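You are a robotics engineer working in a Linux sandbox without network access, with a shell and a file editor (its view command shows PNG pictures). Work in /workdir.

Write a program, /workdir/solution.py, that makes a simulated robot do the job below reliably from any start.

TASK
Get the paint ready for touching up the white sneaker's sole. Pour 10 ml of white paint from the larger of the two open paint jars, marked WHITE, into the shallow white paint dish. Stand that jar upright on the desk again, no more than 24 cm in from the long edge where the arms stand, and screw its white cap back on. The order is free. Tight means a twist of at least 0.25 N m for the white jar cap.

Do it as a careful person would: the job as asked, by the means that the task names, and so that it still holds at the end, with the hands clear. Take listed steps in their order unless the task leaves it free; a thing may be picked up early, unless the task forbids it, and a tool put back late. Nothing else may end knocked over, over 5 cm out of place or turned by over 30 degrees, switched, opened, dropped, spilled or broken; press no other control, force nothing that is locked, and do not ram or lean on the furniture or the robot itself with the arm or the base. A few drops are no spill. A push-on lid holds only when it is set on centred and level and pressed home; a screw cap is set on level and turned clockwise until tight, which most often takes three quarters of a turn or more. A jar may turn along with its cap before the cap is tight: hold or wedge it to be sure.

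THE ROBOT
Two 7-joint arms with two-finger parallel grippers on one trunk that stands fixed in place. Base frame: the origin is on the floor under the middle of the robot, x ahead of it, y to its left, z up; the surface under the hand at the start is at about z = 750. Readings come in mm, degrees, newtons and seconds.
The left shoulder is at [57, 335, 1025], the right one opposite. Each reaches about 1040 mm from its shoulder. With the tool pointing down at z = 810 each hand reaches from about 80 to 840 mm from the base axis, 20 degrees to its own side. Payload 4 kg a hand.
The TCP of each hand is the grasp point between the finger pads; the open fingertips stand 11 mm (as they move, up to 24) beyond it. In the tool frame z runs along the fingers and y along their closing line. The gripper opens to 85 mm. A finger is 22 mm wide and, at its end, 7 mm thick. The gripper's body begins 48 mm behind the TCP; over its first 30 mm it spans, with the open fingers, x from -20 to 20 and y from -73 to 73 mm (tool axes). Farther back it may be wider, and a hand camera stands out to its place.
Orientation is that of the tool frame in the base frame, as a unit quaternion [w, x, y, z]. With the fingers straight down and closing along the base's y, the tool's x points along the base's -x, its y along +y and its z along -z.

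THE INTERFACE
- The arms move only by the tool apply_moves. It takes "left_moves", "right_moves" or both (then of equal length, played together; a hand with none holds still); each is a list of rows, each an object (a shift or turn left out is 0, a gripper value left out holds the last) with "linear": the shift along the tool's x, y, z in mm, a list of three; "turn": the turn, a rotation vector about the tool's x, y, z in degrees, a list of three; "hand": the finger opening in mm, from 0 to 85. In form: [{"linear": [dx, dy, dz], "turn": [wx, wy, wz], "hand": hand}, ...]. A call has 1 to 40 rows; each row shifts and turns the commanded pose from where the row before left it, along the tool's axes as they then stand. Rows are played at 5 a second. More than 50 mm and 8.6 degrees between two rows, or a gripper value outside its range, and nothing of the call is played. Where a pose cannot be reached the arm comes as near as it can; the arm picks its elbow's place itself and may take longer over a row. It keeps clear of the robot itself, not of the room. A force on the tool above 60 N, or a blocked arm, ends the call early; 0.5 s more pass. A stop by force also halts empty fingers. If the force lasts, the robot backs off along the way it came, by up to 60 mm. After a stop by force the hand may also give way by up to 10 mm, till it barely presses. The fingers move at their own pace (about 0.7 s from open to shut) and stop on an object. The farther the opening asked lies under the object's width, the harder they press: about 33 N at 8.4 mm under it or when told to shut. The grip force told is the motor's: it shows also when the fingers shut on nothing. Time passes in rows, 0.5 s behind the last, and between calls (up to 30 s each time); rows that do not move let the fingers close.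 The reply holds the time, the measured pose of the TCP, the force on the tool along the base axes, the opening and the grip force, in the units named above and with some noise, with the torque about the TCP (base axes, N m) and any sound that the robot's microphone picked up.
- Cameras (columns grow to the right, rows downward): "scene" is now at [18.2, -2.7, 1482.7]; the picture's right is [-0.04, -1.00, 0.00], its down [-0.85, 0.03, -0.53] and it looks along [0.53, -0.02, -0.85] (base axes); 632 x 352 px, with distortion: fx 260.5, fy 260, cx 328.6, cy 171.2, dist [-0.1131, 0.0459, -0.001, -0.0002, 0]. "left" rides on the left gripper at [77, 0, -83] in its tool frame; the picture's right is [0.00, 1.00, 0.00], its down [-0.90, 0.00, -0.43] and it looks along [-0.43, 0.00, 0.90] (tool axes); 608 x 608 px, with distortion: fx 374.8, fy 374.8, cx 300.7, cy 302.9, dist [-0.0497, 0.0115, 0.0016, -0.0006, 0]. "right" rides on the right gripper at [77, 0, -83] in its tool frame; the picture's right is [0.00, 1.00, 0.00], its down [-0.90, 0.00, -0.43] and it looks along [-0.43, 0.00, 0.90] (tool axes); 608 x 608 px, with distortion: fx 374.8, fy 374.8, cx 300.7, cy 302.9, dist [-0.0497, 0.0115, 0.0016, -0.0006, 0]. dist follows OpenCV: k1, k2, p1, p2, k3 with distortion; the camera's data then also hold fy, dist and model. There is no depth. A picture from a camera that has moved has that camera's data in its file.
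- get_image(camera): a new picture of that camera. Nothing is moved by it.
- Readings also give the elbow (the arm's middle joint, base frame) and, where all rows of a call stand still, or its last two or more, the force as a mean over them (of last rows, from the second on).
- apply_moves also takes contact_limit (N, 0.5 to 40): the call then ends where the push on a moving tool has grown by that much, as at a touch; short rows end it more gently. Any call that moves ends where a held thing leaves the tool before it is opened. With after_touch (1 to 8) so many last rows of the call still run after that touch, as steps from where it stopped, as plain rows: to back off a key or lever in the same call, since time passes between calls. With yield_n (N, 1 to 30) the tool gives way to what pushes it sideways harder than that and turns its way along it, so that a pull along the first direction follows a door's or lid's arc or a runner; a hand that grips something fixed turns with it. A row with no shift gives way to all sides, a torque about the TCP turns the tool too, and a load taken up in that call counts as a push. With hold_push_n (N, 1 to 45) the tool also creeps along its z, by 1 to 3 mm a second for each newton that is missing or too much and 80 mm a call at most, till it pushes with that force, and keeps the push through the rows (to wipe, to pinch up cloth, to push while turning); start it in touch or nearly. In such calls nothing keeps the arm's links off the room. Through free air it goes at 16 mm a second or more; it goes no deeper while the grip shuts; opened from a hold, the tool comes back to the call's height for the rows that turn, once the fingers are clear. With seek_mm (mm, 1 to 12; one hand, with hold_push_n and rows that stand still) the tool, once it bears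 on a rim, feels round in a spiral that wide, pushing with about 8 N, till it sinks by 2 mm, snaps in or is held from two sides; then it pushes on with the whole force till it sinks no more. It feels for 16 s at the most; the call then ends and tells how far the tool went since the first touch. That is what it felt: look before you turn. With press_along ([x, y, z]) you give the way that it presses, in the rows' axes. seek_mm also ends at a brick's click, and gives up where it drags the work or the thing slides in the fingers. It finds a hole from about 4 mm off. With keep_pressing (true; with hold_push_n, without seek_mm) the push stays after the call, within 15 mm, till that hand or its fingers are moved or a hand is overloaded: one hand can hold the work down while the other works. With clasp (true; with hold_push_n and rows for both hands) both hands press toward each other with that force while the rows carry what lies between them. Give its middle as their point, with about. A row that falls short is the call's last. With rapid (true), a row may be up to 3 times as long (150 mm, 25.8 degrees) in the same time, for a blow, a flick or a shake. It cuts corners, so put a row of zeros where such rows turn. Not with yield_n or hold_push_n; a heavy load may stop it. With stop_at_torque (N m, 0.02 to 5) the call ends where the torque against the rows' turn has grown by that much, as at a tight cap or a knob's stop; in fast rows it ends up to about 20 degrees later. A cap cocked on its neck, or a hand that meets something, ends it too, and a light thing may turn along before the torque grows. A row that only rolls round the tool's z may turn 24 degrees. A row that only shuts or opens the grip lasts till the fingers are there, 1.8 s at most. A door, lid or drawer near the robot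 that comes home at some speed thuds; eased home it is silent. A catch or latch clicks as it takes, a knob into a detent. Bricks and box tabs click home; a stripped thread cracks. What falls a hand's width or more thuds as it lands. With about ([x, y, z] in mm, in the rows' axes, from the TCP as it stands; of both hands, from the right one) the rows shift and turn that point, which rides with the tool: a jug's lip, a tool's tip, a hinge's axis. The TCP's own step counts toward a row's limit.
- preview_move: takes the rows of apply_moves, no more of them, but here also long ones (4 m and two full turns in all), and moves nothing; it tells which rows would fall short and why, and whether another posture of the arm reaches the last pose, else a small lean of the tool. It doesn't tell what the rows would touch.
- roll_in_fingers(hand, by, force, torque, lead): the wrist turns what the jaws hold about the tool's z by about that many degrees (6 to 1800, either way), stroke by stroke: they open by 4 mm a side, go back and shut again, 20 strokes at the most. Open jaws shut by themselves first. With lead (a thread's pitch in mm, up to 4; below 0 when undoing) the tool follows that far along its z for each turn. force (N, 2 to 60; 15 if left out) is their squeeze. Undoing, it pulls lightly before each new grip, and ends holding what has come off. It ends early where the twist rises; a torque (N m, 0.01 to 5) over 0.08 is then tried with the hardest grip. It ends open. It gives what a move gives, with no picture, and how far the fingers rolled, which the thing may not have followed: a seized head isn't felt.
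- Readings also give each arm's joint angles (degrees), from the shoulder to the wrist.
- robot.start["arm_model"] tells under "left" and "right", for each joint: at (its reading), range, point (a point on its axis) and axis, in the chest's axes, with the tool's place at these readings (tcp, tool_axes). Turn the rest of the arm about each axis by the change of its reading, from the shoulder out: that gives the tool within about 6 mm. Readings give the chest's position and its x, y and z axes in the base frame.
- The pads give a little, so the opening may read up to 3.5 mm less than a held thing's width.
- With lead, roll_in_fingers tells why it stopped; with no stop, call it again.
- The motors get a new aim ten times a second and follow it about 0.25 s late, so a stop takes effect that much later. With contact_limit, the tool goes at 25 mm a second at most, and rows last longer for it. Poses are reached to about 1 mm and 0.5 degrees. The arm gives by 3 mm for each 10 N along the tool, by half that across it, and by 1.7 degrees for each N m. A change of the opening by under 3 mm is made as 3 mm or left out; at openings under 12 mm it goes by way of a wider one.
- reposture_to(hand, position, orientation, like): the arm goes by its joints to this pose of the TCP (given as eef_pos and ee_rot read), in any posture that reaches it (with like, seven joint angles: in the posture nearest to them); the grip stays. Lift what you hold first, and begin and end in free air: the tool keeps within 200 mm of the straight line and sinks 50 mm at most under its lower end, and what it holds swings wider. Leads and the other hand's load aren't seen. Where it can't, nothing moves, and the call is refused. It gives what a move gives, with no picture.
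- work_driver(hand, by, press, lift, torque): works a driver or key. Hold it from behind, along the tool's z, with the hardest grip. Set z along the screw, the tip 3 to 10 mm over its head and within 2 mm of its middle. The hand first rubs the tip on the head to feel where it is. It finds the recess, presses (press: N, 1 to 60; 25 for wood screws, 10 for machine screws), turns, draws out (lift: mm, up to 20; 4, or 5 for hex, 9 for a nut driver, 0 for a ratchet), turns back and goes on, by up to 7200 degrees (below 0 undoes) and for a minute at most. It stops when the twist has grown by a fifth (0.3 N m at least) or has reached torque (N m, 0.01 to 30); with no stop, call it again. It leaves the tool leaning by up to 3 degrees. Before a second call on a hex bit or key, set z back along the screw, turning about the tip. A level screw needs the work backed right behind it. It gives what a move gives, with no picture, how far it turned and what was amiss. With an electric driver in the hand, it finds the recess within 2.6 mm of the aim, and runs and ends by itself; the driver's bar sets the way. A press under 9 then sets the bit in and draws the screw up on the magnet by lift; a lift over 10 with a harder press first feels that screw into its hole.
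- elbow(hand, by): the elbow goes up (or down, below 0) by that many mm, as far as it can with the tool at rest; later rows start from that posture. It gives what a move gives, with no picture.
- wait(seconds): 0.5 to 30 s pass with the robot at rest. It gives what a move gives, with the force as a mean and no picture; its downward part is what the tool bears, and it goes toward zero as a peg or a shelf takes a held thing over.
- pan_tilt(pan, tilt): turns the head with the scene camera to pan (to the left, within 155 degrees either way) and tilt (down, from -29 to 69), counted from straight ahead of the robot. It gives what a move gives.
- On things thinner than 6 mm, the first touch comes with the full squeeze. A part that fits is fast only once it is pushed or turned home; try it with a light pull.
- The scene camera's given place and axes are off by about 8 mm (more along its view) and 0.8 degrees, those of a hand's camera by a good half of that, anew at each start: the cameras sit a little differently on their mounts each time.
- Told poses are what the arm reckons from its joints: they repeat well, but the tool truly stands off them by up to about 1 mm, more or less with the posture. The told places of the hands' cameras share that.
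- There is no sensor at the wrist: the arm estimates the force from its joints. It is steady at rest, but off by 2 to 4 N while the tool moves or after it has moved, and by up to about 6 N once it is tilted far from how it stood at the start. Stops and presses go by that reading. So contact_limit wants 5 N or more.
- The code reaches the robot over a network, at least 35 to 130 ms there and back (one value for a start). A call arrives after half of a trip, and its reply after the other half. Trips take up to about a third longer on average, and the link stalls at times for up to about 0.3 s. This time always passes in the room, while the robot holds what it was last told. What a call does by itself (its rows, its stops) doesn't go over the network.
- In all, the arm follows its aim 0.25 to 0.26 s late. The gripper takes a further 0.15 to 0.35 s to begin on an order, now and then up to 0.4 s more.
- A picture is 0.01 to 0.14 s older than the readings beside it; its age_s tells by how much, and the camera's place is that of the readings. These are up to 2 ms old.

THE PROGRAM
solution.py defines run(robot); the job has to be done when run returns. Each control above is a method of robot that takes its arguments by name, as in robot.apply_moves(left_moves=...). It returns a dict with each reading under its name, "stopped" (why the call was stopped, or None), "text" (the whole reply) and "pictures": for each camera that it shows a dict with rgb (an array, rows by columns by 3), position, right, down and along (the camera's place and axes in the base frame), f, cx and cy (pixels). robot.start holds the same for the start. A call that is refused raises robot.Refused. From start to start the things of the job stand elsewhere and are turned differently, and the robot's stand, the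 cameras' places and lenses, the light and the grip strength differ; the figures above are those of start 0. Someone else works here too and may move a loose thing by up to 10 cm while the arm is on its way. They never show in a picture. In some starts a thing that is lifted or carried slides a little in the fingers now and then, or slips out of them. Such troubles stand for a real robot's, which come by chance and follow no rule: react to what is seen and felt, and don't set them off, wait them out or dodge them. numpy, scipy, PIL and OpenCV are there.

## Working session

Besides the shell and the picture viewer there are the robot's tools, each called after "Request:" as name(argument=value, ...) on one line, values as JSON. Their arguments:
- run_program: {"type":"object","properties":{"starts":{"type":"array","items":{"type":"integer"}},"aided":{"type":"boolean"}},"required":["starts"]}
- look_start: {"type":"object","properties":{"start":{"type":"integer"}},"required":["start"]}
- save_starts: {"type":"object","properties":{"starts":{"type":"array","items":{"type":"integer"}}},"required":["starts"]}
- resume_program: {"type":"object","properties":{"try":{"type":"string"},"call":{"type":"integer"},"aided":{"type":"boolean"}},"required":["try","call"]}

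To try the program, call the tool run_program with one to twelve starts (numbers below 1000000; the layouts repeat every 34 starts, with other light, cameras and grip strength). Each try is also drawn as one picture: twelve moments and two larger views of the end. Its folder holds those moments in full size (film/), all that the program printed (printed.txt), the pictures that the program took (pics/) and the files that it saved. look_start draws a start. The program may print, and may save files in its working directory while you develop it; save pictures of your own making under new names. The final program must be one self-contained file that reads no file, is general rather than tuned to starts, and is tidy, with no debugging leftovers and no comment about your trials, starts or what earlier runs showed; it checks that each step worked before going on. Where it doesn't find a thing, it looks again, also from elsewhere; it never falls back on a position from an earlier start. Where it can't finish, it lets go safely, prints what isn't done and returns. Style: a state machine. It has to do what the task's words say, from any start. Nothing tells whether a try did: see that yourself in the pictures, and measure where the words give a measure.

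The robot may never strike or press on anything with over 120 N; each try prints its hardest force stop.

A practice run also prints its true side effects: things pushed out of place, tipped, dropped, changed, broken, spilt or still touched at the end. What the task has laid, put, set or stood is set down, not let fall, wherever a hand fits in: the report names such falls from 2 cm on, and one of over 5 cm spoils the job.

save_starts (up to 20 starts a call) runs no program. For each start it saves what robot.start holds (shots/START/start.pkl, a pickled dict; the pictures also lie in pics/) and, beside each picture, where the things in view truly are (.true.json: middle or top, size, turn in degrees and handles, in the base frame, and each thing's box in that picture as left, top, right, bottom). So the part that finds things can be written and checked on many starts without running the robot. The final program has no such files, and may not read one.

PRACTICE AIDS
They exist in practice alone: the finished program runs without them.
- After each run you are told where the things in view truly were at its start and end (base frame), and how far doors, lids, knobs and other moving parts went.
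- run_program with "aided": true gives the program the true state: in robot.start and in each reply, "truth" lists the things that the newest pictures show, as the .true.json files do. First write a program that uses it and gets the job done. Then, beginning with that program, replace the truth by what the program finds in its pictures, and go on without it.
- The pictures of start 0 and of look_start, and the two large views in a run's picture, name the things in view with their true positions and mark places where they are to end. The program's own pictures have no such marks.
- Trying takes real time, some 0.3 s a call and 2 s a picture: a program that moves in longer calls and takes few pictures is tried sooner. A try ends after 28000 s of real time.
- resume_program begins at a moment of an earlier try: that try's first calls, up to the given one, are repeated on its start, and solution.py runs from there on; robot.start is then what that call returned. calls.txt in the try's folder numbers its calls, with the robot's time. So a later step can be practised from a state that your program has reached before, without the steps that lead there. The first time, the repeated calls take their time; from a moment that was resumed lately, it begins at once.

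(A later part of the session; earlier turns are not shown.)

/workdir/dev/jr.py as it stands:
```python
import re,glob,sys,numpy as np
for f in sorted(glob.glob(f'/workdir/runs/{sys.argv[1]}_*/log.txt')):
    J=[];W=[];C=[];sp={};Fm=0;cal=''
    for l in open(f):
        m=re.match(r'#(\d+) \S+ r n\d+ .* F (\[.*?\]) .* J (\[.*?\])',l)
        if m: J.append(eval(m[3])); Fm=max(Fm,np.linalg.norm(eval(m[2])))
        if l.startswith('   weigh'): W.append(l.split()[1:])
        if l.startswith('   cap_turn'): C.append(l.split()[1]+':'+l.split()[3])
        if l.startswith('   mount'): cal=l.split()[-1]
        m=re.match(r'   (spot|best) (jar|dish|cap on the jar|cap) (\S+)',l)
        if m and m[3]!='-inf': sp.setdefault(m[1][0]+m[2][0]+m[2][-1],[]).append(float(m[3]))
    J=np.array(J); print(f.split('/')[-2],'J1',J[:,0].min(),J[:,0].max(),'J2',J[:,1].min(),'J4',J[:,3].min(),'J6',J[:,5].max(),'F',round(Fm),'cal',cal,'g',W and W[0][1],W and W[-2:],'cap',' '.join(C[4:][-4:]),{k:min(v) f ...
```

Request:
run_program(starts=[205,206,210,215,217,218,219,220])

```text
start 205: the program ran to its end; ended at 435 s after 292 calls; force stops 0; side effects: none; picture: runs/021_start205/film.png
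truly, at the start (base frame, mm): white paint jar middle [235.0, 163.0, 771.0], turned -111.0 degrees; white paint dish middle [320.0, -258.0, 764.0], turned -15.0 degrees; bare desk edge top [330.0, -75.0, 750.0], turned 180.0 degrees; rinsing cup middle [496.0, -263.0, 793.0], turned 180.0 degrees; black jar cap middle [486.0, 222.0, 789.0], turned -90.0 degrees; red jar cap middle [547.0, 166.0, 789.0], turned -90.0 degrees; yellow jar cap middle [484.0, 146.0, 789.0], turned -90.0 degrees; yellow paint brush middle [484.0, -419.0, 837.0], turned -178.0 degrees; black paint jar middle [486.0, 222.0, 771.0], turned -90.0 degrees; wax dauber middle [492.0, -342.0, 785.0], turned 180.0 degrees; red paint brush middle [484.0, -432.0, 838.0], turned 179.0 degrees; green jar cap middle [610.0, 178.0, 789.0], turned -90.0 degrees; red paint jar middle [547.0, 166.0, 771.0], turned -90.0 degrees; yellow paint jar middle [484.0, 146.0, 771.0], turned -90.0 degrees; green paint jar middle [610.0, 178.0, 771.0], turned -90.0 degrees; brush pot middle [505.0, -425.0, 800.0], turned 180.0 degrees
truly, at the end (base frame, mm): white paint jar middle [278.0, 220.0, 771.0], turned -107.0 degrees; white paint dish middle [259.0, -253.0, 764.0], turned -15.0 degrees; bare desk edge top [330.0, -75.0, 750.0], turned 180.0 degrees; white jar cap middle [278.0, 220.0, 789.0], turned -97.0 degrees; black jar cap middle [486.0, 222.0, 789.0], turned -90.0 degrees; black paint jar middle [486.0, 222.0, 771.0], turned -90.0 degrees; yellow jar cap middle [484.0, 146.0, 789.0], turned -90.0 degrees; yellow paint jar middle [484.0, 146.0, 771.0], turned -90.0 degrees; small spray bottle middle [530.0, 570.0, 862.0], turned -150.0 degrees; red jar cap middle [547.0, 166.0, 789.0], turned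 -90.0 degrees; red paint jar middle [547.0, 166.0, 771.0], turned -90.0 degrees; sponge middle [520.0, 430.0, 766.0]; green jar cap middle [610.0, 178.0, 789.0], turned -90.0 degrees; green paint jar middle [610.0, 178.0, 771.0], turned -90.0 degrees; water bottle middle [530.0, 720.0, 856.0], turned 180.0 degrees; left desk drawer middle [309.0, 485.0, 633.0], slid to 0.0 (shut 0.0, open 220.0)
truly, parts that move: left desk drawer slides from 0 (shut) to 220 (open) mm: 0 at the start, 0 to 0 on the way, 0 at the end; middle desk drawer slides from 0 (shut) to 220 (open) mm: 0 at the start, 0 to 0 on the way, 0 at the end; kitchen scale tare button slides from 0 (shut) to 2 (open) mm: -0 at the start, -0 to -0 on the way, -0 at the end; eyelets drawer slides from 0 (shut) to 120 (open) mm: 0 at the start, 0 to 0 on the way, 0 at the end
[70s #41] DISH_TO_SCALE: the dish is not where it was seen
[414s #274] SURVEY: not found: cap on the jar
[434s #292] Done: 12 g of paint are in the dish, and the jar is shut tight.

start 206: the program ran to its end; ended at 400 s after 260 calls; force stops 0; side effects: none; picture: runs/021_start206/film.png
truly, at the start (base frame, mm): white paint jar middle [400.0, 74.0, 771.0], turned -8.0 degrees; white paint dish middle [387.0, -151.0, 764.0], turned 170.0 degrees; bare desk edge top [330.0, -75.0, 750.0], turned -180.0 degrees; black jar cap middle [486.0, 222.0, 789.0], turned -90.0 degrees; rinsing cup middle [496.0, -263.0, 793.0], turned 180.0 degrees; red jar cap middle [547.0, 166.0, 789.0], turned -90.0 degrees; yellow jar cap middle [484.0, 146.0, 789.0], turned -90.0 degrees; black paint jar middle [486.0, 222.0, 771.0], turned -90.0 degrees; green jar cap middle [610.0, 178.0, 789.0], turned -90.0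 degrees; red paint jar middle [547.0, 166.0, 771.0], turned -90.0 degrees; yellow paint jar middle [484.0, 146.0, 771.0], turned -90.0 degrees; wax dauber middle [492.0, -342.0, 785.0], turned -180.0 degrees; yellow paint brush middle [484.0, -419.0, 837.0], turned -178.0 degrees; red paint brush middle [485.0, -432.0, 838.0], turned 179.0 degrees; green paint jar middle [610.0, 178.0, 771.0], turned -90.0 degrees; brush pot middle [505.0, -425.0, 800.0], turned 180.0 degrees
truly, at the end (base frame, mm): white paint jar middle [272.0, 220.0, 771.0], turned 157.0 degrees; white paint dish middle [386.0, -151.0, 764.0], turned 170.0 degrees; bare desk edge top [330.0, -75.0, 750.0], turned -180.0 degrees; white jar cap middle [272.0, 220.0, 789.0], turned -92.0 degrees; black jar cap middle [486.0, 222.0, 789.0], turned -90.0 degrees; yellow jar cap middle [484.0, 146.0, 789.0], turned -90.0 degrees; black paint jar middle [486.0, 222.0, 771.0], turned -90.0 degrees; small spray bottle middle [530.0, 570.0, 862.0], turned -150.0 degrees; yellow paint jar middle [484.0, 146.0, 771.0], turned -90.0 degrees; red jar cap middle [547.0, 166.0, 789.0], turned -90.0 degrees; red paint jar middle [547.0, 166.0, 771.0], turned -90.0 degrees; sponge middle [520.0, 430.0, 766.0]; green jar cap middle [610.0, 178.0, 789.0], turned -90.0 degrees; green paint jar middle [610.0, 178.0, 771.0], turned -90.0 degrees; water bottle middle [530.0, 720.0, 856.0], turned -180.0 degrees; left desk drawer middle [309.0, 485.0, 633.0], slid to 0.0 (shut 0.0, open 220.0)
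truly, parts that move: left desk drawer slides from 0 (shut) to 220 (open) mm: 0 at the start, 0 to 0 on the way, 0 at the end; middle desk drawer slides from 0 (shut) to 220 (open) mm: 0 at the start, 0 to 0 on the way, 0 at the end; kitchen scale tare button slides from 0 (shut) to 2 (open) mm: -0 at the start, -0 to -0 on the way, -0 at the end; eyelets drawer slides from 0 (shut) to 120 (open) mm: 0 at the start, 0 to 0 on the way, 0 at the end; chalk drawer slides from 0 (shut) to 120 (open) mm: 0 at the start, 0 to 0 on the way, 0 at the end; erasers drawer slides from 0 (shut) to 120 (open) mm: 0 at the start, 0 to 0 on the way, 0 at the end
[400s #260] Done: 12 g of paint are in the dish, and the jar is shut tight.

start 210: the program ran to its end; ended at 507 s after 342 calls; force stops 0; side effects: none; picture: runs/021_start210/film.png
truly, at the start (base frame, mm): white paint jar middle [405.0, 56.0, 771.0], turned 170.0 degrees; white paint dish middle [257.0, -196.0, 764.0], turned 51.0 degrees; bare desk edge top [330.0, -125.0, 750.0], turned -180.0 degrees; yellow paint brush middle [484.0, -469.0, 837.0], turned -178.0 degrees; red paint brush middle [485.0, -482.0, 838.0], turned 179.0 degrees; rinsing cup middle [496.0, -313.0, 793.0], turned 180.0 degrees; wax dauber middle [492.0, -392.0, 785.0], turned -180.0 degrees; yellow jar cap middle [484.0, 96.0, 789.0], turned -90.0 degrees; brush pot middle [505.0, -475.0, 800.0], turned 180.0 degrees; black jar cap middle [486.0, 172.0, 789.0], turned -90.0 degrees; red jar cap middle [547.0, 116.0, 789.0], turned -90.0 degrees; yellow paint jar middle [484.0, 96.0, 771.0], turned -90.0 degrees; black paint jar middle [486.0, 172.0, 771.0], turned -90.0 degrees; open wax tin middle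 [590.0, -445.0, 760.0], turned 180.0 degrees; red paint jar middle [547.0, 116.0, 771.0], turned -90.0 degrees; green jar cap middle [610.0, 128.0, 789.0], turned -90.0 degrees
truly, at the end (base frame, mm): white paint jar middle [273.0, 170.0, 771.0], turned -16.0 degrees; white paint dish middle [256.0, -196.0, 764.0], turned 53.0 degrees; bare desk edge top [330.0, -125.0, 750.0], turned -180.0 degrees; white jar cap middle [273.0, 170.0, 789.0], turned -85.0 degrees; black jar cap middle [486.0, 172.0, 789.0], turned -90.0 degrees; small spray bottle middle [530.0, 520.0, 862.0], turned -150.0 degrees; black paint jar middle [486.0, 172.0, 771.0], turned -90.0 degrees; yellow jar cap middle [484.0, 96.0, 789.0], turned -90.0 degrees; yellow paint jar middle [484.0, 96.0, 771.0], turned -90.0 degrees; red jar cap middle [547.0, 116.0, 789.0], turned -90.0 degrees; sponge middle [520.0, 380.0, 766.0]; red paint jar middle [547.0, 116.0, 771.0], turned -90.0 degrees; water bottle middle [530.0, 670.0, 856.0], turned -180.0 degrees; green jar cap middle [610.0, 128.0, 789.0], turned -90.0 degrees; green paint jar middle [610.0, 128.0, 771.0], turned -90.0 degrees; left desk drawer middle [309.0, 435.0, 633.0], slid to 0.0 (shut 0.0, open 220.0)
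truly, parts that move: left desk drawer slides from 0 (shut) to 220 (open) mm: 0 at the start, 0 to 0 on the way, 0 at the end; middle desk drawer slides from 0 (shut) to 220 (open) mm: 0 at the start, 0 to 0 on the way, 0 at the end; right desk drawer slides from 0 (shut) to 220 (open) mm: 0 at the start, 0 to 0 on the way, 0 at the end; kitchen scale tare button slides from 0 (shut) to 2 (open) mm: -0 at the start, -0 to -0 on the way, -0 at the end; eyelets drawer slides from 0 (shut) to 120 (open) mm: 0 at the start, 0 to 0 on the way, 0 at the end
[80s #48] DISH_TO_SCALE: the dish slipped in the fingers
[245s #169] POUR: the jar slipped in the fingers
[317s #213] STAND_JAR: the jar slipped in the fingers
[507s #342] Done: 12 g of paint are in the dish, and the jar is shut tight.

start 215: the program ran to its end; ended at 517 s after 353 calls; force stops 0; side effects: none; picture: runs/021_start215/film.png
truly, at the start (base frame, mm): white paint jar middle [408.0, 182.0, 771.0], turned 120.0 degrees; white paint dish middle [356.0, -71.0, 764.0], turned -7.0 degrees; bare desk edge top [330.0, -125.0, 750.0], turned 180.0 degrees; small spray bottle trigger middle [557.0, 535.0, 930.0], turned to -0.0 degrees (shut 0.0, open 20.0); small spray bottle middle [530.0, 520.0, 862.0], turned -150.0 degrees; sponge middle [520.0, 380.0, 766.0]; black jar cap middle [486.0, 172.0, 789.0], turned -90.0 degrees; rinsing cup middle [496.0, -313.0, 793.0], turned 180.0 degrees; shoe brush middle [630.0, 400.0, 767.0], turned -175.0 degrees; folded cleaning cloth middle [555.0, -40.0, 753.0], its own corners [[617.0, 30.0, 751.0], [610.0, 30.0, 753.0], [611.0, 26.0, 754.0], [615.0, 23.0, 756.0]], 27% lying open; black paint jar middle [486.0, 172.0, 771.0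], turned -90.0 degrees; red jar cap middle [547.0, 116.0, 789.0], turned -90.0 degrees; left sunflower sneaker middle [690.0, 250.0, 801.0], turned -172.0 degrees; green jar cap middle [610.0, 128.0, 789.0], turned -90.0 degrees; yellow jar cap middle [484.0, 96.0, 789.0], turned -90.0 degrees; paper tissue middle [727.0, -213.0, 757.0], its own corners [[838.0, -181.0, 761.0], [702.0, -137.0, 769.0], [606.0, -270.0, 750.0], [760.0, -267.0, 750.0]], 100% lying open
truly, at the end (base frame, mm): white paint jar middle [272.0, 168.0, 771.0], turned -76.0 degrees; white paint dish middle [356.0, -72.0, 764.0], turned -22.0 degrees; bare desk edge top [330.0, -125.0, 750.0], turned 180.0 degrees; white jar cap middle [272.0, 168.0, 789.0], turned -92.0 degrees; small spray bottle trigger middle [557.0, 535.0, 930.0], turned to -0.0 degrees (shut 0.0, open 20.0); black jar cap middle [486.0, 172.0, 789.0], turned -90.0 degrees; small spray bottle middle [530.0, 520.0, 862.0], turned -150.0 degrees; black paint jar middle [486.0, 172.0, 771.0], turned -90.0 degrees; yellow jar cap middle [484.0, 96.0, 789.0], turned -90.0 degrees; yellow paint jar middle [484.0, 96.0, 771.0], turned -90.0 degrees; red jar cap middle [547.0, 116.0, 789.0], turned -90.0 degrees; red paint jar middle [547.0, 116.0, 771.0], turned -90.0 degrees; sponge middle [520.0, 380.0, 766.0]; water bottle middle [530.0, 670.0, 856.0], turned 180.0 degrees; green jar cap middle [610.0, 128.0, 789.0], turned -90.0 degrees; green paint jar middle [610.0, 128.0, 771.0], turned -90.0 degrees
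truly, parts that move: small spray bottle trigger turns from 0 (shut) to 20 (open) degrees: -0 at the start, -0 to -0 on the way, -0 at the end; left desk drawer slides from 0 (shut) to 220 (open) mm: 0 at the start, 0 to 0 on the way, 0 at the end; middle desk drawer slides from 0 (shut) to 220 (open) mm: 0 at the start, 0 to 0 on the way, 0 at the end; kitchen scale tare button slides from 0 (shut) to 2 (open) mm: -0 at the start, -0 to -0 on the way, -0 at the end; eyelets drawer slides from 0 (shut) to 120 (open) mm: 0 at the start, 0 to 0 on the way, 0 at the end
[84s #47] DISH_TO_SCALE: the dish slipped in the fingers
[123s #77] DISH_TO_SCALE: the dish slipped in the fingers
[344s #231] DISH_HOME: the dish slipped in the fingers
[517s #353] Done: 13 g of paint are in the dish, and the jar is shut tight.

start 217: the program ran to its end; ended at 375 s after 262 calls; force stops 0; side effects: none; picture: runs/021_start217/film.png
truly, at the start (base frame, mm): white paint jar middle [298.0, 62.0, 771.0], turned -163.0 degrees; white paint dish middle [250.0, -178.0, 764.0], turned 70.0 degrees; bare desk edge top [330.0, -25.0, 750.0], turned 180.0 degrees; yellow jar cap middle [484.0, 196.0, 789.0], turned -90.0 degrees; rinsing cup middle [496.0, -213.0, 793.0], turned 180.0 degrees; yellow paint brush middle [484.0, -369.0, 837.0], turned -178.0 degrees; red paint brush middle [484.0, -382.0, 838.0], turned 179.0 degrees; black jar cap middle [486.0, 272.0, 789.0], turned -90.0 degrees; red jar cap middle [547.0, 216.0, 789.0], turned -90.0 degrees; wax dauber middle [492.0, -292.0, 785.0], turned 180.0 degrees; yellow paint jar middle [484.0, 196.0, 771.0], turned -90.0 degrees; black paint jar middle [486.0, 272.0, 771.0], turned -90.0 degrees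; white jar cap middle [330.0, 180.0, 756.0], turned 180.0 degrees; red paint jar middle [547.0, 216.0, 771.0], turned -90.0 degrees; green jar cap middle [610.0, 228.0, 789.0], turned -90.0 degrees; brush pot middle [505.0, -375.0, 800.0], turned 180.0 degrees
truly, at the end (base frame, mm): white paint jar middle [311.0, 69.0, 771.0], turned -164.0 degrees; white paint dish middle [249.0, -179.0, 764.0], turned 69.0 degrees; bare desk edge top [330.0, -25.0, 750.0], turned 180.0 degrees; yellow jar cap middle [484.0, 196.0, 789.0], turned -90.0 degrees; black jar cap middle [486.0, 272.0, 789.0], turned -90.0 degrees; white jar cap middle [311.0, 69.0, 789.0], turned -93.0 degrees; yellow paint jar middle [484.0, 196.0, 771.0], turned -90.0 degrees; black paint jar middle [486.0, 272.0, 771.0], turned -90.0 degrees; small spray bottle trigger middle [557.0, 635.0, 930.0], turned to -0.0 degrees (shut 0.0, open 20.0); red jar cap middle [547.0, 216.0, 789.0], turned -90.0 degrees; small spray bottle middle [530.0, 620.0, 862.0], turned -150.0 degrees; red paint jar middle [547.0, 216.0, 771.0], turned -90.0 degrees; sponge middle [520.0, 480.0, 766.0]; green jar cap middle [610.0, 228.0, 789.0], turned -90.0 degrees; green paint jar middle [610.0, 228.0, 771.0], turned -90.0 degrees; folded cleaning cloth middle [555.0, 60.0, 753.0], its own corners [[617.0, 130.0, 751.0], [610.0, 130.0, 753.0], [611.0, 126.0, 754.0], [615.0, 123.0, 756.0]], 27% lying open
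truly, parts that move: small spray bottle trigger turns from 0 (shut) to 20 (open) degrees: -0 at the start, -0 to -0 on the way, -0 at the end; left desk drawer slides from 0 (shut) to 220 (open) mm: 0 at the start, 0 to 0 on the way, 0 at the end; middle desk drawer slides from 0 (shut) to 220 (open) mm: 0 at the start, 0 to 0 on the way, 0 at the end; kitchen scale tare button slides from 0 (shut) to 2 (open) mm: -0 at the start, -0 to -0 on the way, -0 at the end; spare caps drawer slides from 0 (shut) to 120 (open) mm: 0 at the start, 0 to 0 on the way, 0 at the end; wedges drawer slides from 0 (shut) to 120 (open) mm: 0 at the start, 0 to 0 on the way, 0 at the end; eyelets drawer slides from 0 (shut) to 120 (open) mm: 0 at the start, 0 to 0 on the way, 0 at the end; right desk drawer slides from 0 (shut) to 220 (open) mm: 0 at the start, 0 to 0 on the way, 0 at the end
[374s #262] Done: 12 g of paint are in the dish, and the jar is shut tight.

start 218: the program ran to its end; ended at 623 s after 453 calls; force stops 0; side effects: none; picture: runs/021_start218/film.png
truly, at the start (base frame, mm): white paint jar middle [449.0, -146.0, 771.0], turned 127.0 degrees; white paint dish middle [271.0, -122.0, 764.0], turned -134.0 degrees; bare desk edge top [330.0, -75.0, 750.0], turned 180.0 degrees; yellow paint brush middle [484.0, -419.0, 837.0], turned -178.0 degrees; red paint brush middle [484.0, -432.0, 838.0], turned 179.0 degrees; rinsing cup middle [496.0, -263.0, 793.0], turned 180.0 degrees; yellow jar cap middle [484.0, 146.0, 789.0], turned -90.0 degrees; wax dauber middle [492.0, -342.0, 785.0], turned 180.0 degrees; red jar cap middle [547.0, 166.0, 789.0], turned -90.0 degrees; brush pot middle [505.0, -425.0, 800.0], turned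 180.0 degrees; yellow paint jar middle [484.0, 146.0, 771.0], turned -90.0 degrees; black jar cap middle [486.0, 222.0, 789.0], turned -90.0 degrees; red paint jar middle [547.0, 166.0, 771.0], turned -90.0 degrees; green jar cap middle [610.0, 178.0, 789.0], turned -90.0 degrees; black paint jar middle [486.0, 222.0, 771.0], turned -90.0 degrees; folded cleaning cloth middle [555.0, 10.0, 753.0], its own corners [[617.0, 80.0, 751.0], [610.0, 80.0, 753.0], [611.0, 76.0, 754.0], [615.0, 73.0, 756.0]], 27% lying open
truly, at the end (base frame, mm): white paint jar middle [313.0, 70.0, 771.0], turned -76.0 degrees; white paint dish middle [309.0, -185.0, 764.0], turned -132.0 degrees; bare desk edge top [330.0, -75.0, 750.0], turned 180.0 degrees; yellow jar cap middle [484.0, 146.0, 789.0], turned -90.0 degrees; black jar cap middle [486.0, 222.0, 789.0], turned -90.0 degrees; yellow paint jar middle [484.0, 146.0, 771.0], turned -90.0 degrees; white jar cap middle [313.0, 70.0, 789.0], turned -99.0 degrees; red jar cap middle [547.0, 166.0, 789.0], turned -90.0 degrees; black paint jar middle [486.0, 222.0, 771.0], turned -90.0 degrees; red paint jar middle [547.0, 166.0, 771.0], turned -90.0 degrees; small spray bottle middle [530.0, 570.0, 862.0], turned -150.0 degrees; green jar cap middle [610.0, 178.0, 789.0], turned -90.0 degrees; green paint jar middle [610.0, 178.0, 771.0], turned -90.0 degrees; sponge middle [520.0, 430.0, 766.0]; folded cleaning cloth middle [555.0, 10.0, 753.0], its own corners [[617.0, 80.0, 751.0], [610.0, 80.0, 753.0], [611.0, 76.0, 754.0], [615.0, 73.0, 756.0]], 27% lying open; water bottle middle [530.0, 720.0, 856.0], turned 180.0 degrees
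truly, parts that move: left desk drawer slides from 0 (shut) to 220 (open) mm: 0 at the start, 0 to 0 on the way, 0 at the end; middle desk drawer slides from 0 (shut) to 220 (open) mm: 0 at the start, 0 to 0 on the way, 0 at the end; kitchen scale tare button slides from 0 (shut) to 2 (open) mm: -0 at the start, -0 to -0 on the way, -0 at the end; spare caps drawer slides from 0 (shut) to 120 (open) mm: 0 at the start, 0 to 0 on the way, 0 at the end; eyelets drawer slides from 0 (shut) to 120 (open) mm: 0 at the start, 0 to 0 on the way, 0 at the end; right desk drawer slides from 0 (shut) to 220 (open) mm: 0 at the start, 0 to 0 on the way, 0 at the end; chalk drawer slides from 0 (shut) to 120 (open) mm: 0 at the start, 0 to 0 on the way, 0 at the end
[64s #45] DISH_TO_SCALE: the dish is not where it was seen
[105s #75] DISH_TO_SCALE: the dish slipped in the fingers
[238s #177] POUR: the jar slipped in the fingers
[325s #235] STAND_JAR: the jar slipped in the fingers
[370s #268] DISH_HOME: the dish slipped in the fingers
[461s #335] FETCH_CAP: the cap slipped in the fingers
[623s #453] Done: 13 g of paint are in the dish, and the jar is shut tight.

start 219: the program ran to its end; ended at 424 s after 291 calls; force stops 0; side effects: none; picture: runs/021_start219/film.png
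truly, at the start (base frame, mm): white paint jar middle [359.0, -85.0, 771.0], turned -138.0 degrees; white paint dish middle [486.0, -196.0, 764.0], turned 175.0 degrees; bare desk edge top [380.0, -125.0, 750.0], turned 180.0 degrees; red paint brush middle [534.0, -482.0, 838.0], turned 179.0 degrees; yellow paint brush middle [534.0, -469.0, 837.0], turned -178.0 degrees; brush pot middle [555.0, -475.0, 800.0], turned 180.0 degrees; wax dauber middle [542.0, -392.0, 785.0], turned 180.0 degrees; rinsing cup middle [546.0, -313.0, 793.0], turned 180.0 degrees; open wax tin middle [640.0, -445.0, 760.0], turned 180.0 degrees; yellow jar cap middle [534.0, 96.0, 789.0], turned -90.0 degrees; black jar cap middle [536.0, 172.0, 789.0], turned -90.0 degrees; yellow paint jar middle [534.0, 96.0, 771.0], turned -90.0 degrees; red jar cap middle [597.0, 116.0, 789.0], turned -90.0 degrees; white jar cap middle [380.0, 80.0, 756.0], turned 180.0 degrees; black paint jar middle [536.0, 172.0, 771.0], turned -90.0 degrees; brown sneaker middle [679.0, -585.0, 801.0], turned -176.0 degrees
truly, at the end (base frame, mm): white paint jar middle [326.0, 171.0, 771.0], turned -138.0 degrees; white paint dish middle [487.0, -196.0, 764.0], turned 175.0 degrees; bare desk edge top [380.0, -125.0, 750.0], turned 180.0 degrees; black jar cap middle [536.0, 172.0, 789.0], turned -90.0 degrees; yellow jar cap middle [534.0, 96.0, 789.0], turned -90.0 degrees; black paint jar middle [536.0, 172.0, 771.0], turned -90.0 degrees; white jar cap middle [326.0, 171.0, 789.0], turned -95.0 degrees; red jar cap middle [597.0, 116.0, 789.0], turned -90.0 degrees; yellow paint jar middle [534.0, 96.0, 771.0], turned -90.0 degrees; red paint jar middle [597.0, 116.0, 771.0], turned -90.0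 degrees; green jar cap middle [660.0, 128.0, 789.0], turned -90.0 degrees; small spray bottle middle [580.0, 520.0, 862.0], turned -150.0 degrees; green paint jar middle [660.0, 128.0, 771.0], turned -90.0 degrees; sponge middle [570.0, 380.0, 766.0]; folded cleaning cloth middle [605.0, -40.0, 753.0], its own corners [[667.0, 30.0, 751.0], [660.0, 30.0, 753.0], [661.0, 26.0, 754.0], [665.0, 23.0, 756.0]], 27% lying open; mixing cup middle [735.0, 138.0, 773.0], turned 180.0 degrees
truly, parts that move: left desk drawer slides from 0 (shut) to 220 (open) mm: 0 at the start, 0 to 0 on the way, 0 at the end; middle desk drawer slides from 0 (shut) to 220 (open) mm: 0 at the start, 0 to 0 on the way, 0 at the end; kitchen scale tare button slides from 0 (shut) to 2 (open) mm: -0 at the start, -0 to -0 on the way, -0 at the end; right desk drawer slides from 0 (shut) to 220 (open) mm: 0 at the start, 0 to 0 on the way, 0 at the end; chalk drawer slides from 0 (shut) to 120 (open) mm: 0 at the start, 0 to 0 on the way, 0 at the end; eyelets drawer slides from 0 (shut) to 120 (open) mm: 0 at the start, 0 to 0 on the way, 0 at the end; spare caps drawer slides from 0 (shut) to 120 (open) mm: 0 at the start, 0 to 0 on the way, 0 at the end; heel pads drawer slides from 0 (shut) to 120 (open) mm: 0 at the start, 0 to 0 on the way, 0 at the end
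[238s #170] DISH_HOME: the dish is not where it was seen
[424s #291] Done: 13 g of paint are in the dish, and the jar is shut tight.

start 220: the program ran to its end; ended at 676 s after 490 calls; force stops 0; side effects: none; picture: runs/021_start220/film.png
truly, at the start (base frame, mm): white paint jar middle [419.0, 34.0, 771.0], turned -150.0 degrees; white paint dish middle [261.0, -179.0, 764.0], turned -149.0 degrees; bare desk edge top [330.0, -25.0, 750.0], turned 180.0 degrees; yellow jar cap middle [484.0, 196.0, 789.0], turned -90.0 degrees; red jar cap middle [547.0, 216.0, 789.0], turned -90.0 degrees; black jar cap middle [486.0, 272.0, 789.0], turned -90.0 degrees; green jar cap middle [610.0, 228.0, 789.0], turned -90.0 degrees; yellow paint jar middle [484.0, 196.0, 771.0], turned -90.0 degrees; red paint jar middle [547.0, 216.0, 771.0], turned -90.0 degrees; black paint jar middle [486.0, 272.0, 771.0], turned -90.0 degrees; green paint jar middle [610.0, 228.0, 771.0], turned -90.0 degrees; rinsing cup middle [496.0, -213.0, 793.0], turned 180.0 degrees; yellow paint brush middle [484.0, -369.0, 837.0], turned -178.0 degrees; red paint brush middle [484.0, -382.0, 838.0], turned 179.0 degrees; folded cleaning cloth middle [555.0, 60.0, 753.0], its own corners [[617.0, 130.0, 751.0], [610.0, 130.0, 753.0], [611.0, 126.0, 754.0], [615.0, 123.0, 756.0]], 27% lying open; white jar cap middle [330.0, 180.0, 756.0], turned 180.0 degrees
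truly, at the end (base frame, mm): white paint jar middle [312.0, 69.0, 771.0], turned 104.0 degrees; white paint dish middle [257.0, -115.0, 764.0], turned -145.0 degrees; bare desk edge top [330.0, -25.0, 750.0], turned 180.0 degrees; black jar cap middle [486.0, 272.0, 789.0], turned -90.0 degrees; yellow jar cap middle [484.0, 196.0, 789.0], turned -90.0 degrees; black paint jar middle [486.0, 272.0, 771.0], turned -90.0 degrees; yellow paint jar middle [484.0, 196.0, 771.0], turned -90.0 degrees; white jar cap middle [312.0, 69.0, 789.0], turned -95.0 degrees; red jar cap middle [547.0, 216.0, 789.0], turned -90.0 degrees; red paint jar middle [547.0, 216.0, 771.0], turned -90.0 degrees; small spray bottle trigger middle [557.0, 635.0, 930.0], turned to -0.0 degrees (shut 0.0, open 20.0); small spray bottle middle [530.0, 620.0, 862.0], turned -150.0 degrees; sponge middle [520.0, 480.0, 766.0]; green jar cap middle [610.0, 228.0, 789.0], turned -90.0 degrees; green paint jar middle [610.0, 228.0, 771.0], turned -90.0 degrees; folded cleaning cloth middle [555.0, 60.0, 753.0], its own corners [[617.0, 130.0, 751.0], [610.0, 130.0, 753.0], [611.0, 126.0, 754.0], [615.0, 123.0, 756.0]], 27% lying open
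truly, parts that move: small spray bottle trigger turns from 0 (shut) to 20 (open) degrees: -0 at the start, -0 to -0 on the way, -0 at the end; middle desk drawer slides from 0 (shut) to 220 (open) mm: 0 at the start, 0 to 0 on the way, 0 at the end; left desk drawer slides from 0 (shut) to 220 (open) mm: 0 at the start, 0 to 0 on the way, 0 at the end; kitchen scale tare button slides from 0 (shut) to 2 (open) mm: -0 at the start, -0 to -0 on the way, -0 at the end; spare caps drawer slides from 0 (shut) to 120 (open) mm: 0 at the start, 0 to 0 on the way, 0 at the end; wedges drawer slides from 0 (shut) to 120 (open) mm: 0 at the start, 0 to 0 on the way, 0 at the end; eyelets drawer slides from 0 (shut) to 120 (open) mm: 0 at the start, 0 to 0 on the way, 0 at the end; right desk drawer slides from 0 (shut) to 220 (open) mm: 0 at the start, 0 to 0 on the way, 0 at the end
[65s #41] DISH_TO_SCALE: the dish is not where it was seen
[159s #104] POUR: the jar slipped in the fingers
[221s #153] POUR: the jar slipped in the fingers
[275s #192] POUR: the jar slipped in the fingers
[371s #275] POUR: the jar slipped in the fingers
[420s #310] STAND_JAR: the jar slipped in the fingers
[471s #346] DISH_HOME: the dish slipped in the fingers
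[504s #371] SURVEY: not found: dish
[676s #490] Done: 12 g of paint are in the dish, and the jar is shut tight.
```

```bash
cd /workdir; ls; wc -l src/*.py; python3 dev/jr.py 021
```

```text
build.sh
dev
mont.py
pics
runs
shots
solution.py
src
start0
tab.py
v
   59 src/10_head.py
  324 src/20_motion.py
  178 src/30_vision.py
   91 src/35_display.py
  532 src/40_job.py
 1184 total
021_start205 J1 -80 83 J2 3 J4 32 J6 96 F 7 cal 0.43 g 18 [['55.0', '30'], ['22.0', '30']] cap 265:-0.18 268:0.3 272:0.36 276:0.42 {'bcp': 0.94, 'bcr': 0.93, 'bdh': 0.6, 'bjr': 0.59, 'scp': 0.55, 'sdh': 0.28, 'sjr': 0.66}
021_start206 J1 -86 84 J2 2 J4 31 J6 97 F 6 cal 0.72 g 18 [['59.0', '30'], ['22.0', '30']] cap 269:-0.06 272:0.59 {'bcp': 0.96, 'bcr': 0.95, 'bdh': 0.75, 'bjr': 0.58, 'scp': 0.56, 'sdh': 0.48, 'sjr': 0.65}
021_start210 J1 -89 82 J2 4 J4 29 J6 98 F 8 cal 0.27 g 18 [['55.0', '30'], ['22.0', '30']] cap 260:-0.2 263:0.56 {'bcp': 0.88, 'bcr': 0.87, 'bdh': 0.71, 'bjr': 0.68, 'scp': 0.53, 'sdh': 0.45, 'sjr': 0.63}
021_start215 J1 -80 84 J2 4 J4 30 J6 97 F 6 cal 0.41 g 18 [['55.0', '30'], ['22.0', '31']] cap 268:-0.28 271:0.55 {'bcp': 0.92, 'bcr': 0.94, 'bdh': 0.74, 'bjr': 0.66, 'scp': 0.51, 'sdh': 0.5, 'sjr': 0.62}
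021_start217 J1 -85 70 J2 2 J4 34 J6 97 F 7 cal 0.64 g 18 [['56.0', '30'], ['22.0', '30']] cap 271:-0.05 273:0.94 {'bcp': 0.97, 'bcr': 0.96, 'bdh': 0.62, 'bjr': 0.73, 'scp': 0.55, 'sdh': 0.47, 'sjr': 0.67}
021_start218 J1 -94 71 J2 3 J4 32 J6 101 F 7 cal 0.53 g 18 [['61.0', '31'], ['22.0', '31']] cap 261:0.05 264:0.83 {'bcp': 0.9, 'bcr': 0.9, 'bdh': 0.6, 'bjr': 0.74, 'scp': 0.52, 'sdh': 0.26, 'sjr': 0.66}
021_start219 J1 -81 74 J2 5 J4 24 J6 97 F 7 cal 0.83 g 18 [['61.0', '30'], ['22.0', '31']] cap 273:-0.04 275:0.6 {'bcp': 0.87, 'bcr': 0.9, 'bdh': 0.62, 'bjr': 0.57, 'scp': 0.54, 'sdh': 0.46, 'sjr': 0.62}
021_start220 J1 -89 70 J2 2 J4 32 J6 102 F 6 cal 0.81 g 18 [['56.0', '30'], ['22.0', '30']] cap 264:0.12 267:0.76 271:0.82 274:1.23 {'bcp': 0.95, 'bcr': 0.97, 'bdh': 0.59, 'bjr': 0.68, 'scp': 0.55, 'sdh': 0.48, 'sjr': 0.57}
```

```bash
cd /workdir; cat src/10_head.py src/20_motion.py
```

```text
"""Pour 10 ml of white paint into the dish, stand the jar on the desk and cap it.

The dish is put on the kitchen scale, the paint is measured by the weight on the
scale's display, and the dish goes back to its place. The right hand does the
looking, carrying, pouring and screwing; the left hand holds the jar while the
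cap is turned.

Lengths are in mm, angles in degrees, places in the robot's base frame.
"""
import collections
import enum
import functools
import itertools
from typing import NamedTuple

import cv2
import numpy as np
from scipy import ndimage, optimize, sparse
from scipy.sparse.csgraph import dijkstra
from scipy.spatial.transform import Rotation

UP = np.array([0.0, 0.0, 1.0])
DESK = 750.0            # height of the desk top
STRIP = 240.0           # depth of the bare strip along the desk's near edge
CLUTTER = 180.0         # how tall the things behind the strip may be
TRAVEL = DESK + 200.0   # an empty hand crosses the desk at this height
SCALE = DESK + 18.0     # height of the scale's platform
LIFT = 18.0             # things are carried this far above what they stand on
SPAN = 705.0            # the wrist stays this near to the shoulder
DOSE = 12.5             # grams in 10 ml of acrylic paint


class Kind(NamedTuple):
    """A round white thing, and how it is seen and held."""
    name: str
    radius: float
    height: float
    edges: tuple    # (radius, weight) of the brightness steps seen on its top
    ridge: float    # how much a thin bright rim between these steps counts
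    score: float    # least match with edges and rim, when seen from afar
    opening: float  # finger opening on the way to it
    tips: float     # height of the shut fingertips over its foot
    pitches: tuple  # tool pitches at which it may be held, the best first

    @property
    def rim(self):
        """Radius of the rim's middle."""
        return np.mean([radius for radius, _ in self.edges])


JAR = Kind('jar', 21.0, 42.0, ((18.0, 0.7), (20.0, -0.3)), 0.7, 0.5, 64.0, 6.0, (105,))
DISH = Kind('dish', 36.0, 29.0, ((33.6, 0.5), (35.8, -0.5)), 0.4, 0.55, 85.0, 7.0,
            (90, 80, 100, 70, 110))
CAP = Kind('cap', 22.0, 12.0, ((21.4, -1.0),), 0.0, 0.65, 64.0, 6.5, (90,))
LID = CAP._replace(name='cap on the jar', height=46.0, tips=40.5)


class Trouble(Exception):
    """A step did not work."""


# ---------------------------------------------------------------- moving

def toward(heading):
    """Level unit vector(s) of a heading, counted from the base's x."""
    angle = np.radians(heading)
    return np.stack([np.cos(angle), np.sin(angle), 0.0 * angle], -1)


def tool_axes(heading, pitch):
    """Tool frame(s), as columns, with the fingers `pitch` below `heading`."""
    ahead, angle = toward(heading), np.radians(pitch)
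    along = ahead * np.cos(angle) - UP * np.sin(angle)
    front = ahead * np.sin(angle) + UP * np.cos(angle)
    return np.stack([front, np.cross(along, front), along], -1)


def nearest_turn(angle, near):
    """`angle`, give or take full turns, as near as can be to `near`."""
    return near + (angle - near + 180.0) % 360.0 - 180.0


def apart(a, b):
    """Level distance between points."""
    return np.linalg.norm((np.asarray(a) - b)[..., :2], axis=-1)


def tip_reach(opening):
    """How far the fingertips stand beyond the TCP."""
    return np.interp(opening, (0, 41, 52, 62, 70, 85), (24.5, 22.4, 20.7, 18.5, 16.3, 11))


class Pose(NamedTuple):
    """A tool pose whose closing line is level. Headings are not wrapped."""
    at: np.ndarray
    heading: float
    pitch: float

    @property
    def axes(self):
        return tool_axes(self.heading, self.pitch)

    def shifted(self, by):
        return self._replace(at=self.at + by)

    def at_height(self, z):
        return self.shifted((z - self.at[2]) * UP)

    def bringing(self, point, place):
        """This orientation, with the tool-frame `point` at `place`."""
        return self._replace(at=place - self.axes @ point)


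class Rig:
    """The robot and its newest readings."""

    def __init__(self, robot):
        self.robot = robot
        self.readings = robot.start

    def call(self, control, **arguments):
        try:
            self.readings = getattr(self.robot, control)(**arguments)
        except self.robot.Refused as refusal:
            raise Trouble(f'{control} was refused: {refusal}') from refusal
        return self.readings['stopped']

    def picture(self, camera):
        return self.robot.get_image(camera=camera)['pictures'][camera]


class Arm:
    """One arm, moved through poses."""

    def __init__(self, rig, side):
        self.rig, self.side = rig, side
        model = rig.robot.start['arm_model'][side]
        joints = np.array(model['point'])[[1, 3, 5]]
        self.shoulder = joints[0] + rig.readings['chest position']
        links = np.diff(np.vstack([joints, model['tcp']]), axis=0)
        self.upper, self.fore, self.hand = np.linalg.norm(links, axis=1)
        self.watched = self.width = None

    def read(self, name):
        return np.array(self.rig.readings[f'{self.side}_{name}'], float)

    @property
    def opening(self):
        return float(self.read('gripper_width'))

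    @property
    def axes(self):
        return Rotation.from_quat(np.roll(self.read('ee_rot'), -1)).as_matrix()

    @property
    def pose(self):
        _, closing, along = self.axes.T
        at = self.read('eef_pos')
        roll = self.read('joint angles')[6] * (1.0 if self.side == 'right' else -1.0)
        heading = self.unwound(np.degrees(np.arctan2(closing[0], -closing[1])), at, roll)
        return Pose(at, heading, np.degrees(np.arctan2(-along[2], along @ toward(heading))))

    def unwound(self, heading, at, roll=10.0):
        """`heading`, counted as the wrist reaches it from `roll` without passing its stop."""
        out = at - self.shoulder
        return nearest_turn(heading, np.degrees(np.arctan2(out[1], out[0])) + roll)

    def play(self, rows, **options):
        """Play rows. The fingers stay put on a held thing unless it moves between them."""
        stopped = self.rig.call('apply_moves', **{f'{self.side}_moves': rows}, **options)
        if self.watched and abs(self.opening - self.width) > 0.45:
            raise Trouble(f'the {self.watched.name} slipped in the fingers')
        return stopped

    def rows(self, poses, step, turn, opening):
        """Rows that lead from the measured pose through `poses`, at an even pace."""
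        way = np.array([[*pose.at, pose.heading, pose.pitch] for pose in (self.pose, *poses)])
        legs = np.diff(way, axis=0)
        lengths = np.maximum(np.linalg.norm(legs[:, :3], axis=1) / step,
                             np.linalg.norm(legs[:, 3:], axis=1) / turn)
        marks = np.r_[0.0, np.cumsum(lengths + 1e-6)]
        at, axes, rows = way[0, :3], self.axes, []
        for mark in np.linspace(0.0, marks[-1], int(np.ceil(marks[-1])) + 1)[1:]:
            *place, heading, pitch = (np.interp(mark, marks, column) for column in way.T)
            aim = tool_axes(heading, pitch)
            row = {'linear': (axes.T @ (place - at)).tolist(),
                   'turn': Rotation.from_matrix(axes.T @ aim).as_rotvec(degrees=True).tolist()}
            if opening is not None:
                row['hand'] = opening
            rows.append(row)
            at, axes = np.array(place), aim
        return rows

    def push(self, *poses, step=45.0, turn=8.0, opening=None, still=0, **options):
        """Move through `poses`; tell why the robot stopped early, if it did."""
        rows = self.rows(poses, step, turn, opening) + [{}] * still
        for part in np.array_split(rows, -(-len(rows) // 36)):
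            stopped = self.play(list(part), **options)
            if stopped:
                return stopped
        return None

    def move(self, *poses, **pace):
        """Move through `poses` in free air, and check the arrival."""
        stopped = self.push(*poses, **pace)
        goal, now = poses[-1], self.pose
        miss = np.linalg.norm(goal.at - now.at)
        twist = Rotation.from_matrix(goal.axes.T @ self.axes).magnitude()
        if stopped or miss > 12.0 or np.degrees(twist) > 4.0:
            raise Trouble(f'the {self.side} hand did not arrive ({stopped or "out of reach"})')

    def settle(self, goal, within=0.6):
        """Take out what is left of the error at `goal`."""
        for _ in range(2):
            twist = np.degrees(Rotation.from_matrix(goal.axes.T @ self.axes).magnitude())
            if np.linalg.norm(goal.at - self.pose.at) <= within and twist <= 0.5:
                return
            self.move(goal)

    def within_reach(self, pose):
        """`pose`, drawn toward the shoulder if the arm would have to stretch for it."""
        wrist = pose.at - self.hand * pose.axes[:, 2] - self.shoulder
        most = np.sqrt(SPAN ** 2 - wrist[2] ** 2)
        return pose.shifted(wrist * (1.0, 1.0, 0.0) * min(0.0, most / apart(wrist, 0.0) - 1.0))

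    def above(self, pose):
        """The pose over `pose` from which an empty hand can cross the desk."""
        high = pose.at_height(max(TRAVEL, pose.at[2]))
        return self.within_reach(high._replace(pitch=min(pose.pitch, 90.0)))

    def travel(self, goal, **pace):
        """Go to `goal` over the top of everything on the desk."""
        here = self.pose
        goal = goal._replace(heading=self.unwound(goal.heading, goal.at))
        if apart(here.at, goal.at) < 25.0 and abs(here.heading - goal.heading) < 10.0:
            self.move(goal, **pace)
        else:
            self.move(self.above(here), self.above(goal), goal, **pace)

    def reposture(self, goal, like):
        turn = Rotation.from_matrix(goal.axes).as_quat()
        self.rig.call('reposture_to', hand=self.side, position=goal.at.tolist(),
                      orientation=np.roll(turn, 1).tolist(), like=list(like))

    def pause(self, rows):
        self.play([{}] * rows)

    def grasp(self, kind):
        """Shut the fingers on `kind`, and check that they have it."""
        self.play([{'hand': 0.0}])
        if not self.has(kind):
            raise Trouble(f'the {self.side} fingers did not shut on the {kind.name}')

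    def watch(self, kind):
        """From now on, check after each move that `kind` sits in the fingers as it does."""
        self.watched, self.width = kind, self.opening

    def open(self, opening):
        self.watch(None)
        self.play([{'hand': opening}])

    def has(self, kind):
        """Whether the fingers squeeze something as wide as `kind`."""
        return -5.0 < self.opening - 2 * kind.radius < 3.0 and self.read('grasp_force') > 8.0


# ---------------------------------------------------------------- planning

class Planner:
    """Chooses grips and low carrying routes that suit the arm and touch nothing."""

    def __init__(self, arm, edge):
        self.arm, self.edge = arm, edge
        self.lane = np.inf      # y of the free lane that leads to the scale

    @staticmethod
    def hand_spheres(opening):
        """Spheres (x, y, z, radius) in the tool frame that enclose the hand."""
        half = opening / 2
        side = [(half + 3, tip_reach(opening) - 9, 12), (half + 8, -8, 14),
                (half + 20, -32, 16), (57, -66, 17)]
        fingers = [(0, sign * y, z, radius) for y, z, radius in side for sign in (-1, 1)]
        body = [(0, 0, -100, 42), (-54, 0, -105, 24), (-10, 0, -145, 55), (0, 0, -200, 48),
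                (85, 0, -100, 24)]
        return np.array(fingers + body, float)

    def strain(self, at, axes):
        """How near the arm is to its stops and to a stretched wrist."""
        arm = self.arm
        reach = at - arm.hand * axes[..., 2] - arm.shoulder
        span = np.linalg.norm(reach, axis=-1, keepdims=True)
        out = reach / span
        aside = np.cross(out, UP)
        aside /= np.linalg.norm(aside, axis=-1, keepdims=True)
        along = (arm.upper ** 2 - arm.fore ** 2 + span ** 2) / (2 * span)
        bow = np.sqrt(np.maximum(arm.upper ** 2 - along ** 2, 0.0))
        elbow = along * out + bow * (0.99 * np.cross(aside, out) + 0.14 * aside)
        x, y, z = np.einsum('...ij,...i->j...', axes, reach - elbow)
        roll = np.degrees(np.abs(np.arctan2(y, x)))
        bend = np.degrees(np.arctan2(np.hypot(x, y), z))
        return (np.maximum(0.0, 285.0 - span[..., 0]) ** 2 / 40.0
                + np.maximum(0.0, span[..., 0] + 20.0 - SPAN) ** 2 / 20.0
                + np.maximum(0.0, roll - 135.0) ** 2 / 15.0
                + np.maximum(25.0 - bend, np.maximum(0.0, bend - 100.0)) ** 2 / 10.0)

    def cost(self, at, heading, pitch, spheres, things):
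        """Cost of tool pose(s); `things` are (kind, top centre) to keep off."""
        axes = tool_axes(heading, pitch)
        centres = at[..., None, :] + np.einsum('...ij,kj->...ki', axes, spheres[:, :3])
        radii = spheres[:, 3]
        height = centres[..., 2] - radii - DESK
        # Tall things behind the strip may lean out over it.
        over = centres[..., 0] + radii - (self.edge + STRIP + 8.0 - 0.25 * height)
        free = (height > CLUTTER) | (np.abs(centres[..., 1] - self.lane) + radii < 140.0)
        cost = np.where(free, 0.0, np.maximum(over, 0.0)).max(-1)
        for kind, top in things:
            gap = np.hypot(np.maximum(apart(centres, top) - kind.radius, 0.0),
                           np.maximum(centres[..., 2] - top[2], 0.0)) - radii
            cost = cost + np.maximum(0.0, 22.0 - gap.min(-1)) ** 2 / 4.0
        return cost + self.strain(at, axes)

    def grips(self, kind, top, things, pitch):
        """(cost, pose) of each way round to hold `kind` at `top`."""
        spheres = self.hand_spheres(kind.opening)
        poses = [grip_pose(kind, top, self.arm.unwound(heading, top), pitch)
                 for heading in range(0, 360, 15)]
        return [(self.cost(*pose, spheres, things), pose) for pose in poses]

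    def grip_for(self, kind, top, things, heading):
        """The best pose for holding `kind` at `top`, turned little from `heading`."""
        return min(self.grips(kind, top, things, kind.pitches[0]),
                   key=lambda grip: grip[0] + 0.03 * abs(grip[1].heading - heading))[1]

    def transfer(self, kind, top, place, things, turn=None):
        """The best poses for taking `kind` at `top` and leaving it at `place`, after `turn`."""
        choices = []
        for rank, pitch in enumerate(kind.pitches):
            ends = (self.grips(kind, end, things, pitch) for end in (top, place))
            for (taking, take), (leaving, leave) in itertools.product(*ends):
                turned = leave.heading - take.heading
                amiss = 0.0 if turn is None else abs(nearest_turn(turned - turn, 0.0))
                cost = taking + leaving + 3.0 * rank + 0.03 * abs(turned) + min(amiss, 25.0) ** 2 / 40.0
                choices.append((cost, take, leave))
        return min(choices, key=lambda choice: choice[0])[1:]

    def route(self, start, goal, kind, things):
        """Poses that carry `kind` level along the strip, at the height of `start`."""
        ends = np.array([[*pose.at[:2], pose.heading] for pose in (start, goal)])
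        spacing = np.array([20.0, 25.0, 15.0])
        low = [self.edge + 30.0, ends[:, 1].min() - 100.0, -195.0]
        high = [self.edge + STRIP + 11.0, ends[:, 1].max() + 150.0, 255.0]
        grid = np.stack(np.meshgrid(*map(np.arange, low, high, spacing), indexing='ij'), -1)
        load = [(0.0, 0.0, tip_reach(2 * kind.radius) - kind.radius / 2, kind.radius + 4)]
        spheres = np.vstack([self.hand_spheres(2 * kind.radius), load])
        nodes = grid.reshape(-1, 3)
        at = np.c_[nodes[:, :2], np.full(len(nodes), start.at[2])]
        cost = self.cost(at, nodes[:, 2], start.pitch, spheres, things)
        index = np.arange(len(nodes)).reshape(grid.shape[:3])
        links = []
        for step in itertools.product((-1, 0, 1), repeat=3):
            if step > (0, 0, 0):
                a, b = (index[tuple(slice(max(0, way * s), n + min(0, way * s))
                                    for s, n in zip(step, index.shape))].ravel()
                        for way in (-1, 1))
                length = np.linalg.norm(step * spacing * (1.0, 1.0, 2.0))
                links.append((length * (1.0 + (cost[a] + cost[b]) / 8.0), a, b))
        weights, a, b = map(np.concatenate, zip(*links))
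        first, last = (np.linalg.norm((nodes - end) / spacing, axis=1).argmin() for end in ends)
        graph = sparse.coo_matrix((weights, (a, b)), shape=(len(nodes),) * 2)
        _, before = dijkstra(graph, directed=False, indices=last, return_predecessors=True)
        path = [first]
        while path[-1] != last:
            path.append(before[path[-1]])
        way = np.vstack([ends[:1], nodes[path[1:-1]], ends[1:]])
        way[1:-1] = (way[:-2] + 2 * way[1:-1] + way[2:]) / 4
        return [Pose(np.array([x, y, start.at[2]]), heading, start.pitch)
                for x, y, heading in way]


def grip_pose(kind, top, heading, pitch):
    """The pose in which the fingers shut on `kind`, whose top centre is at `top`."""
    height = kind.tips + tip_reach(2 * kind.radius) * np.sin(np.radians(pitch))
    return Pose(top + (height - kind.height) * UP, heading, pitch)
```

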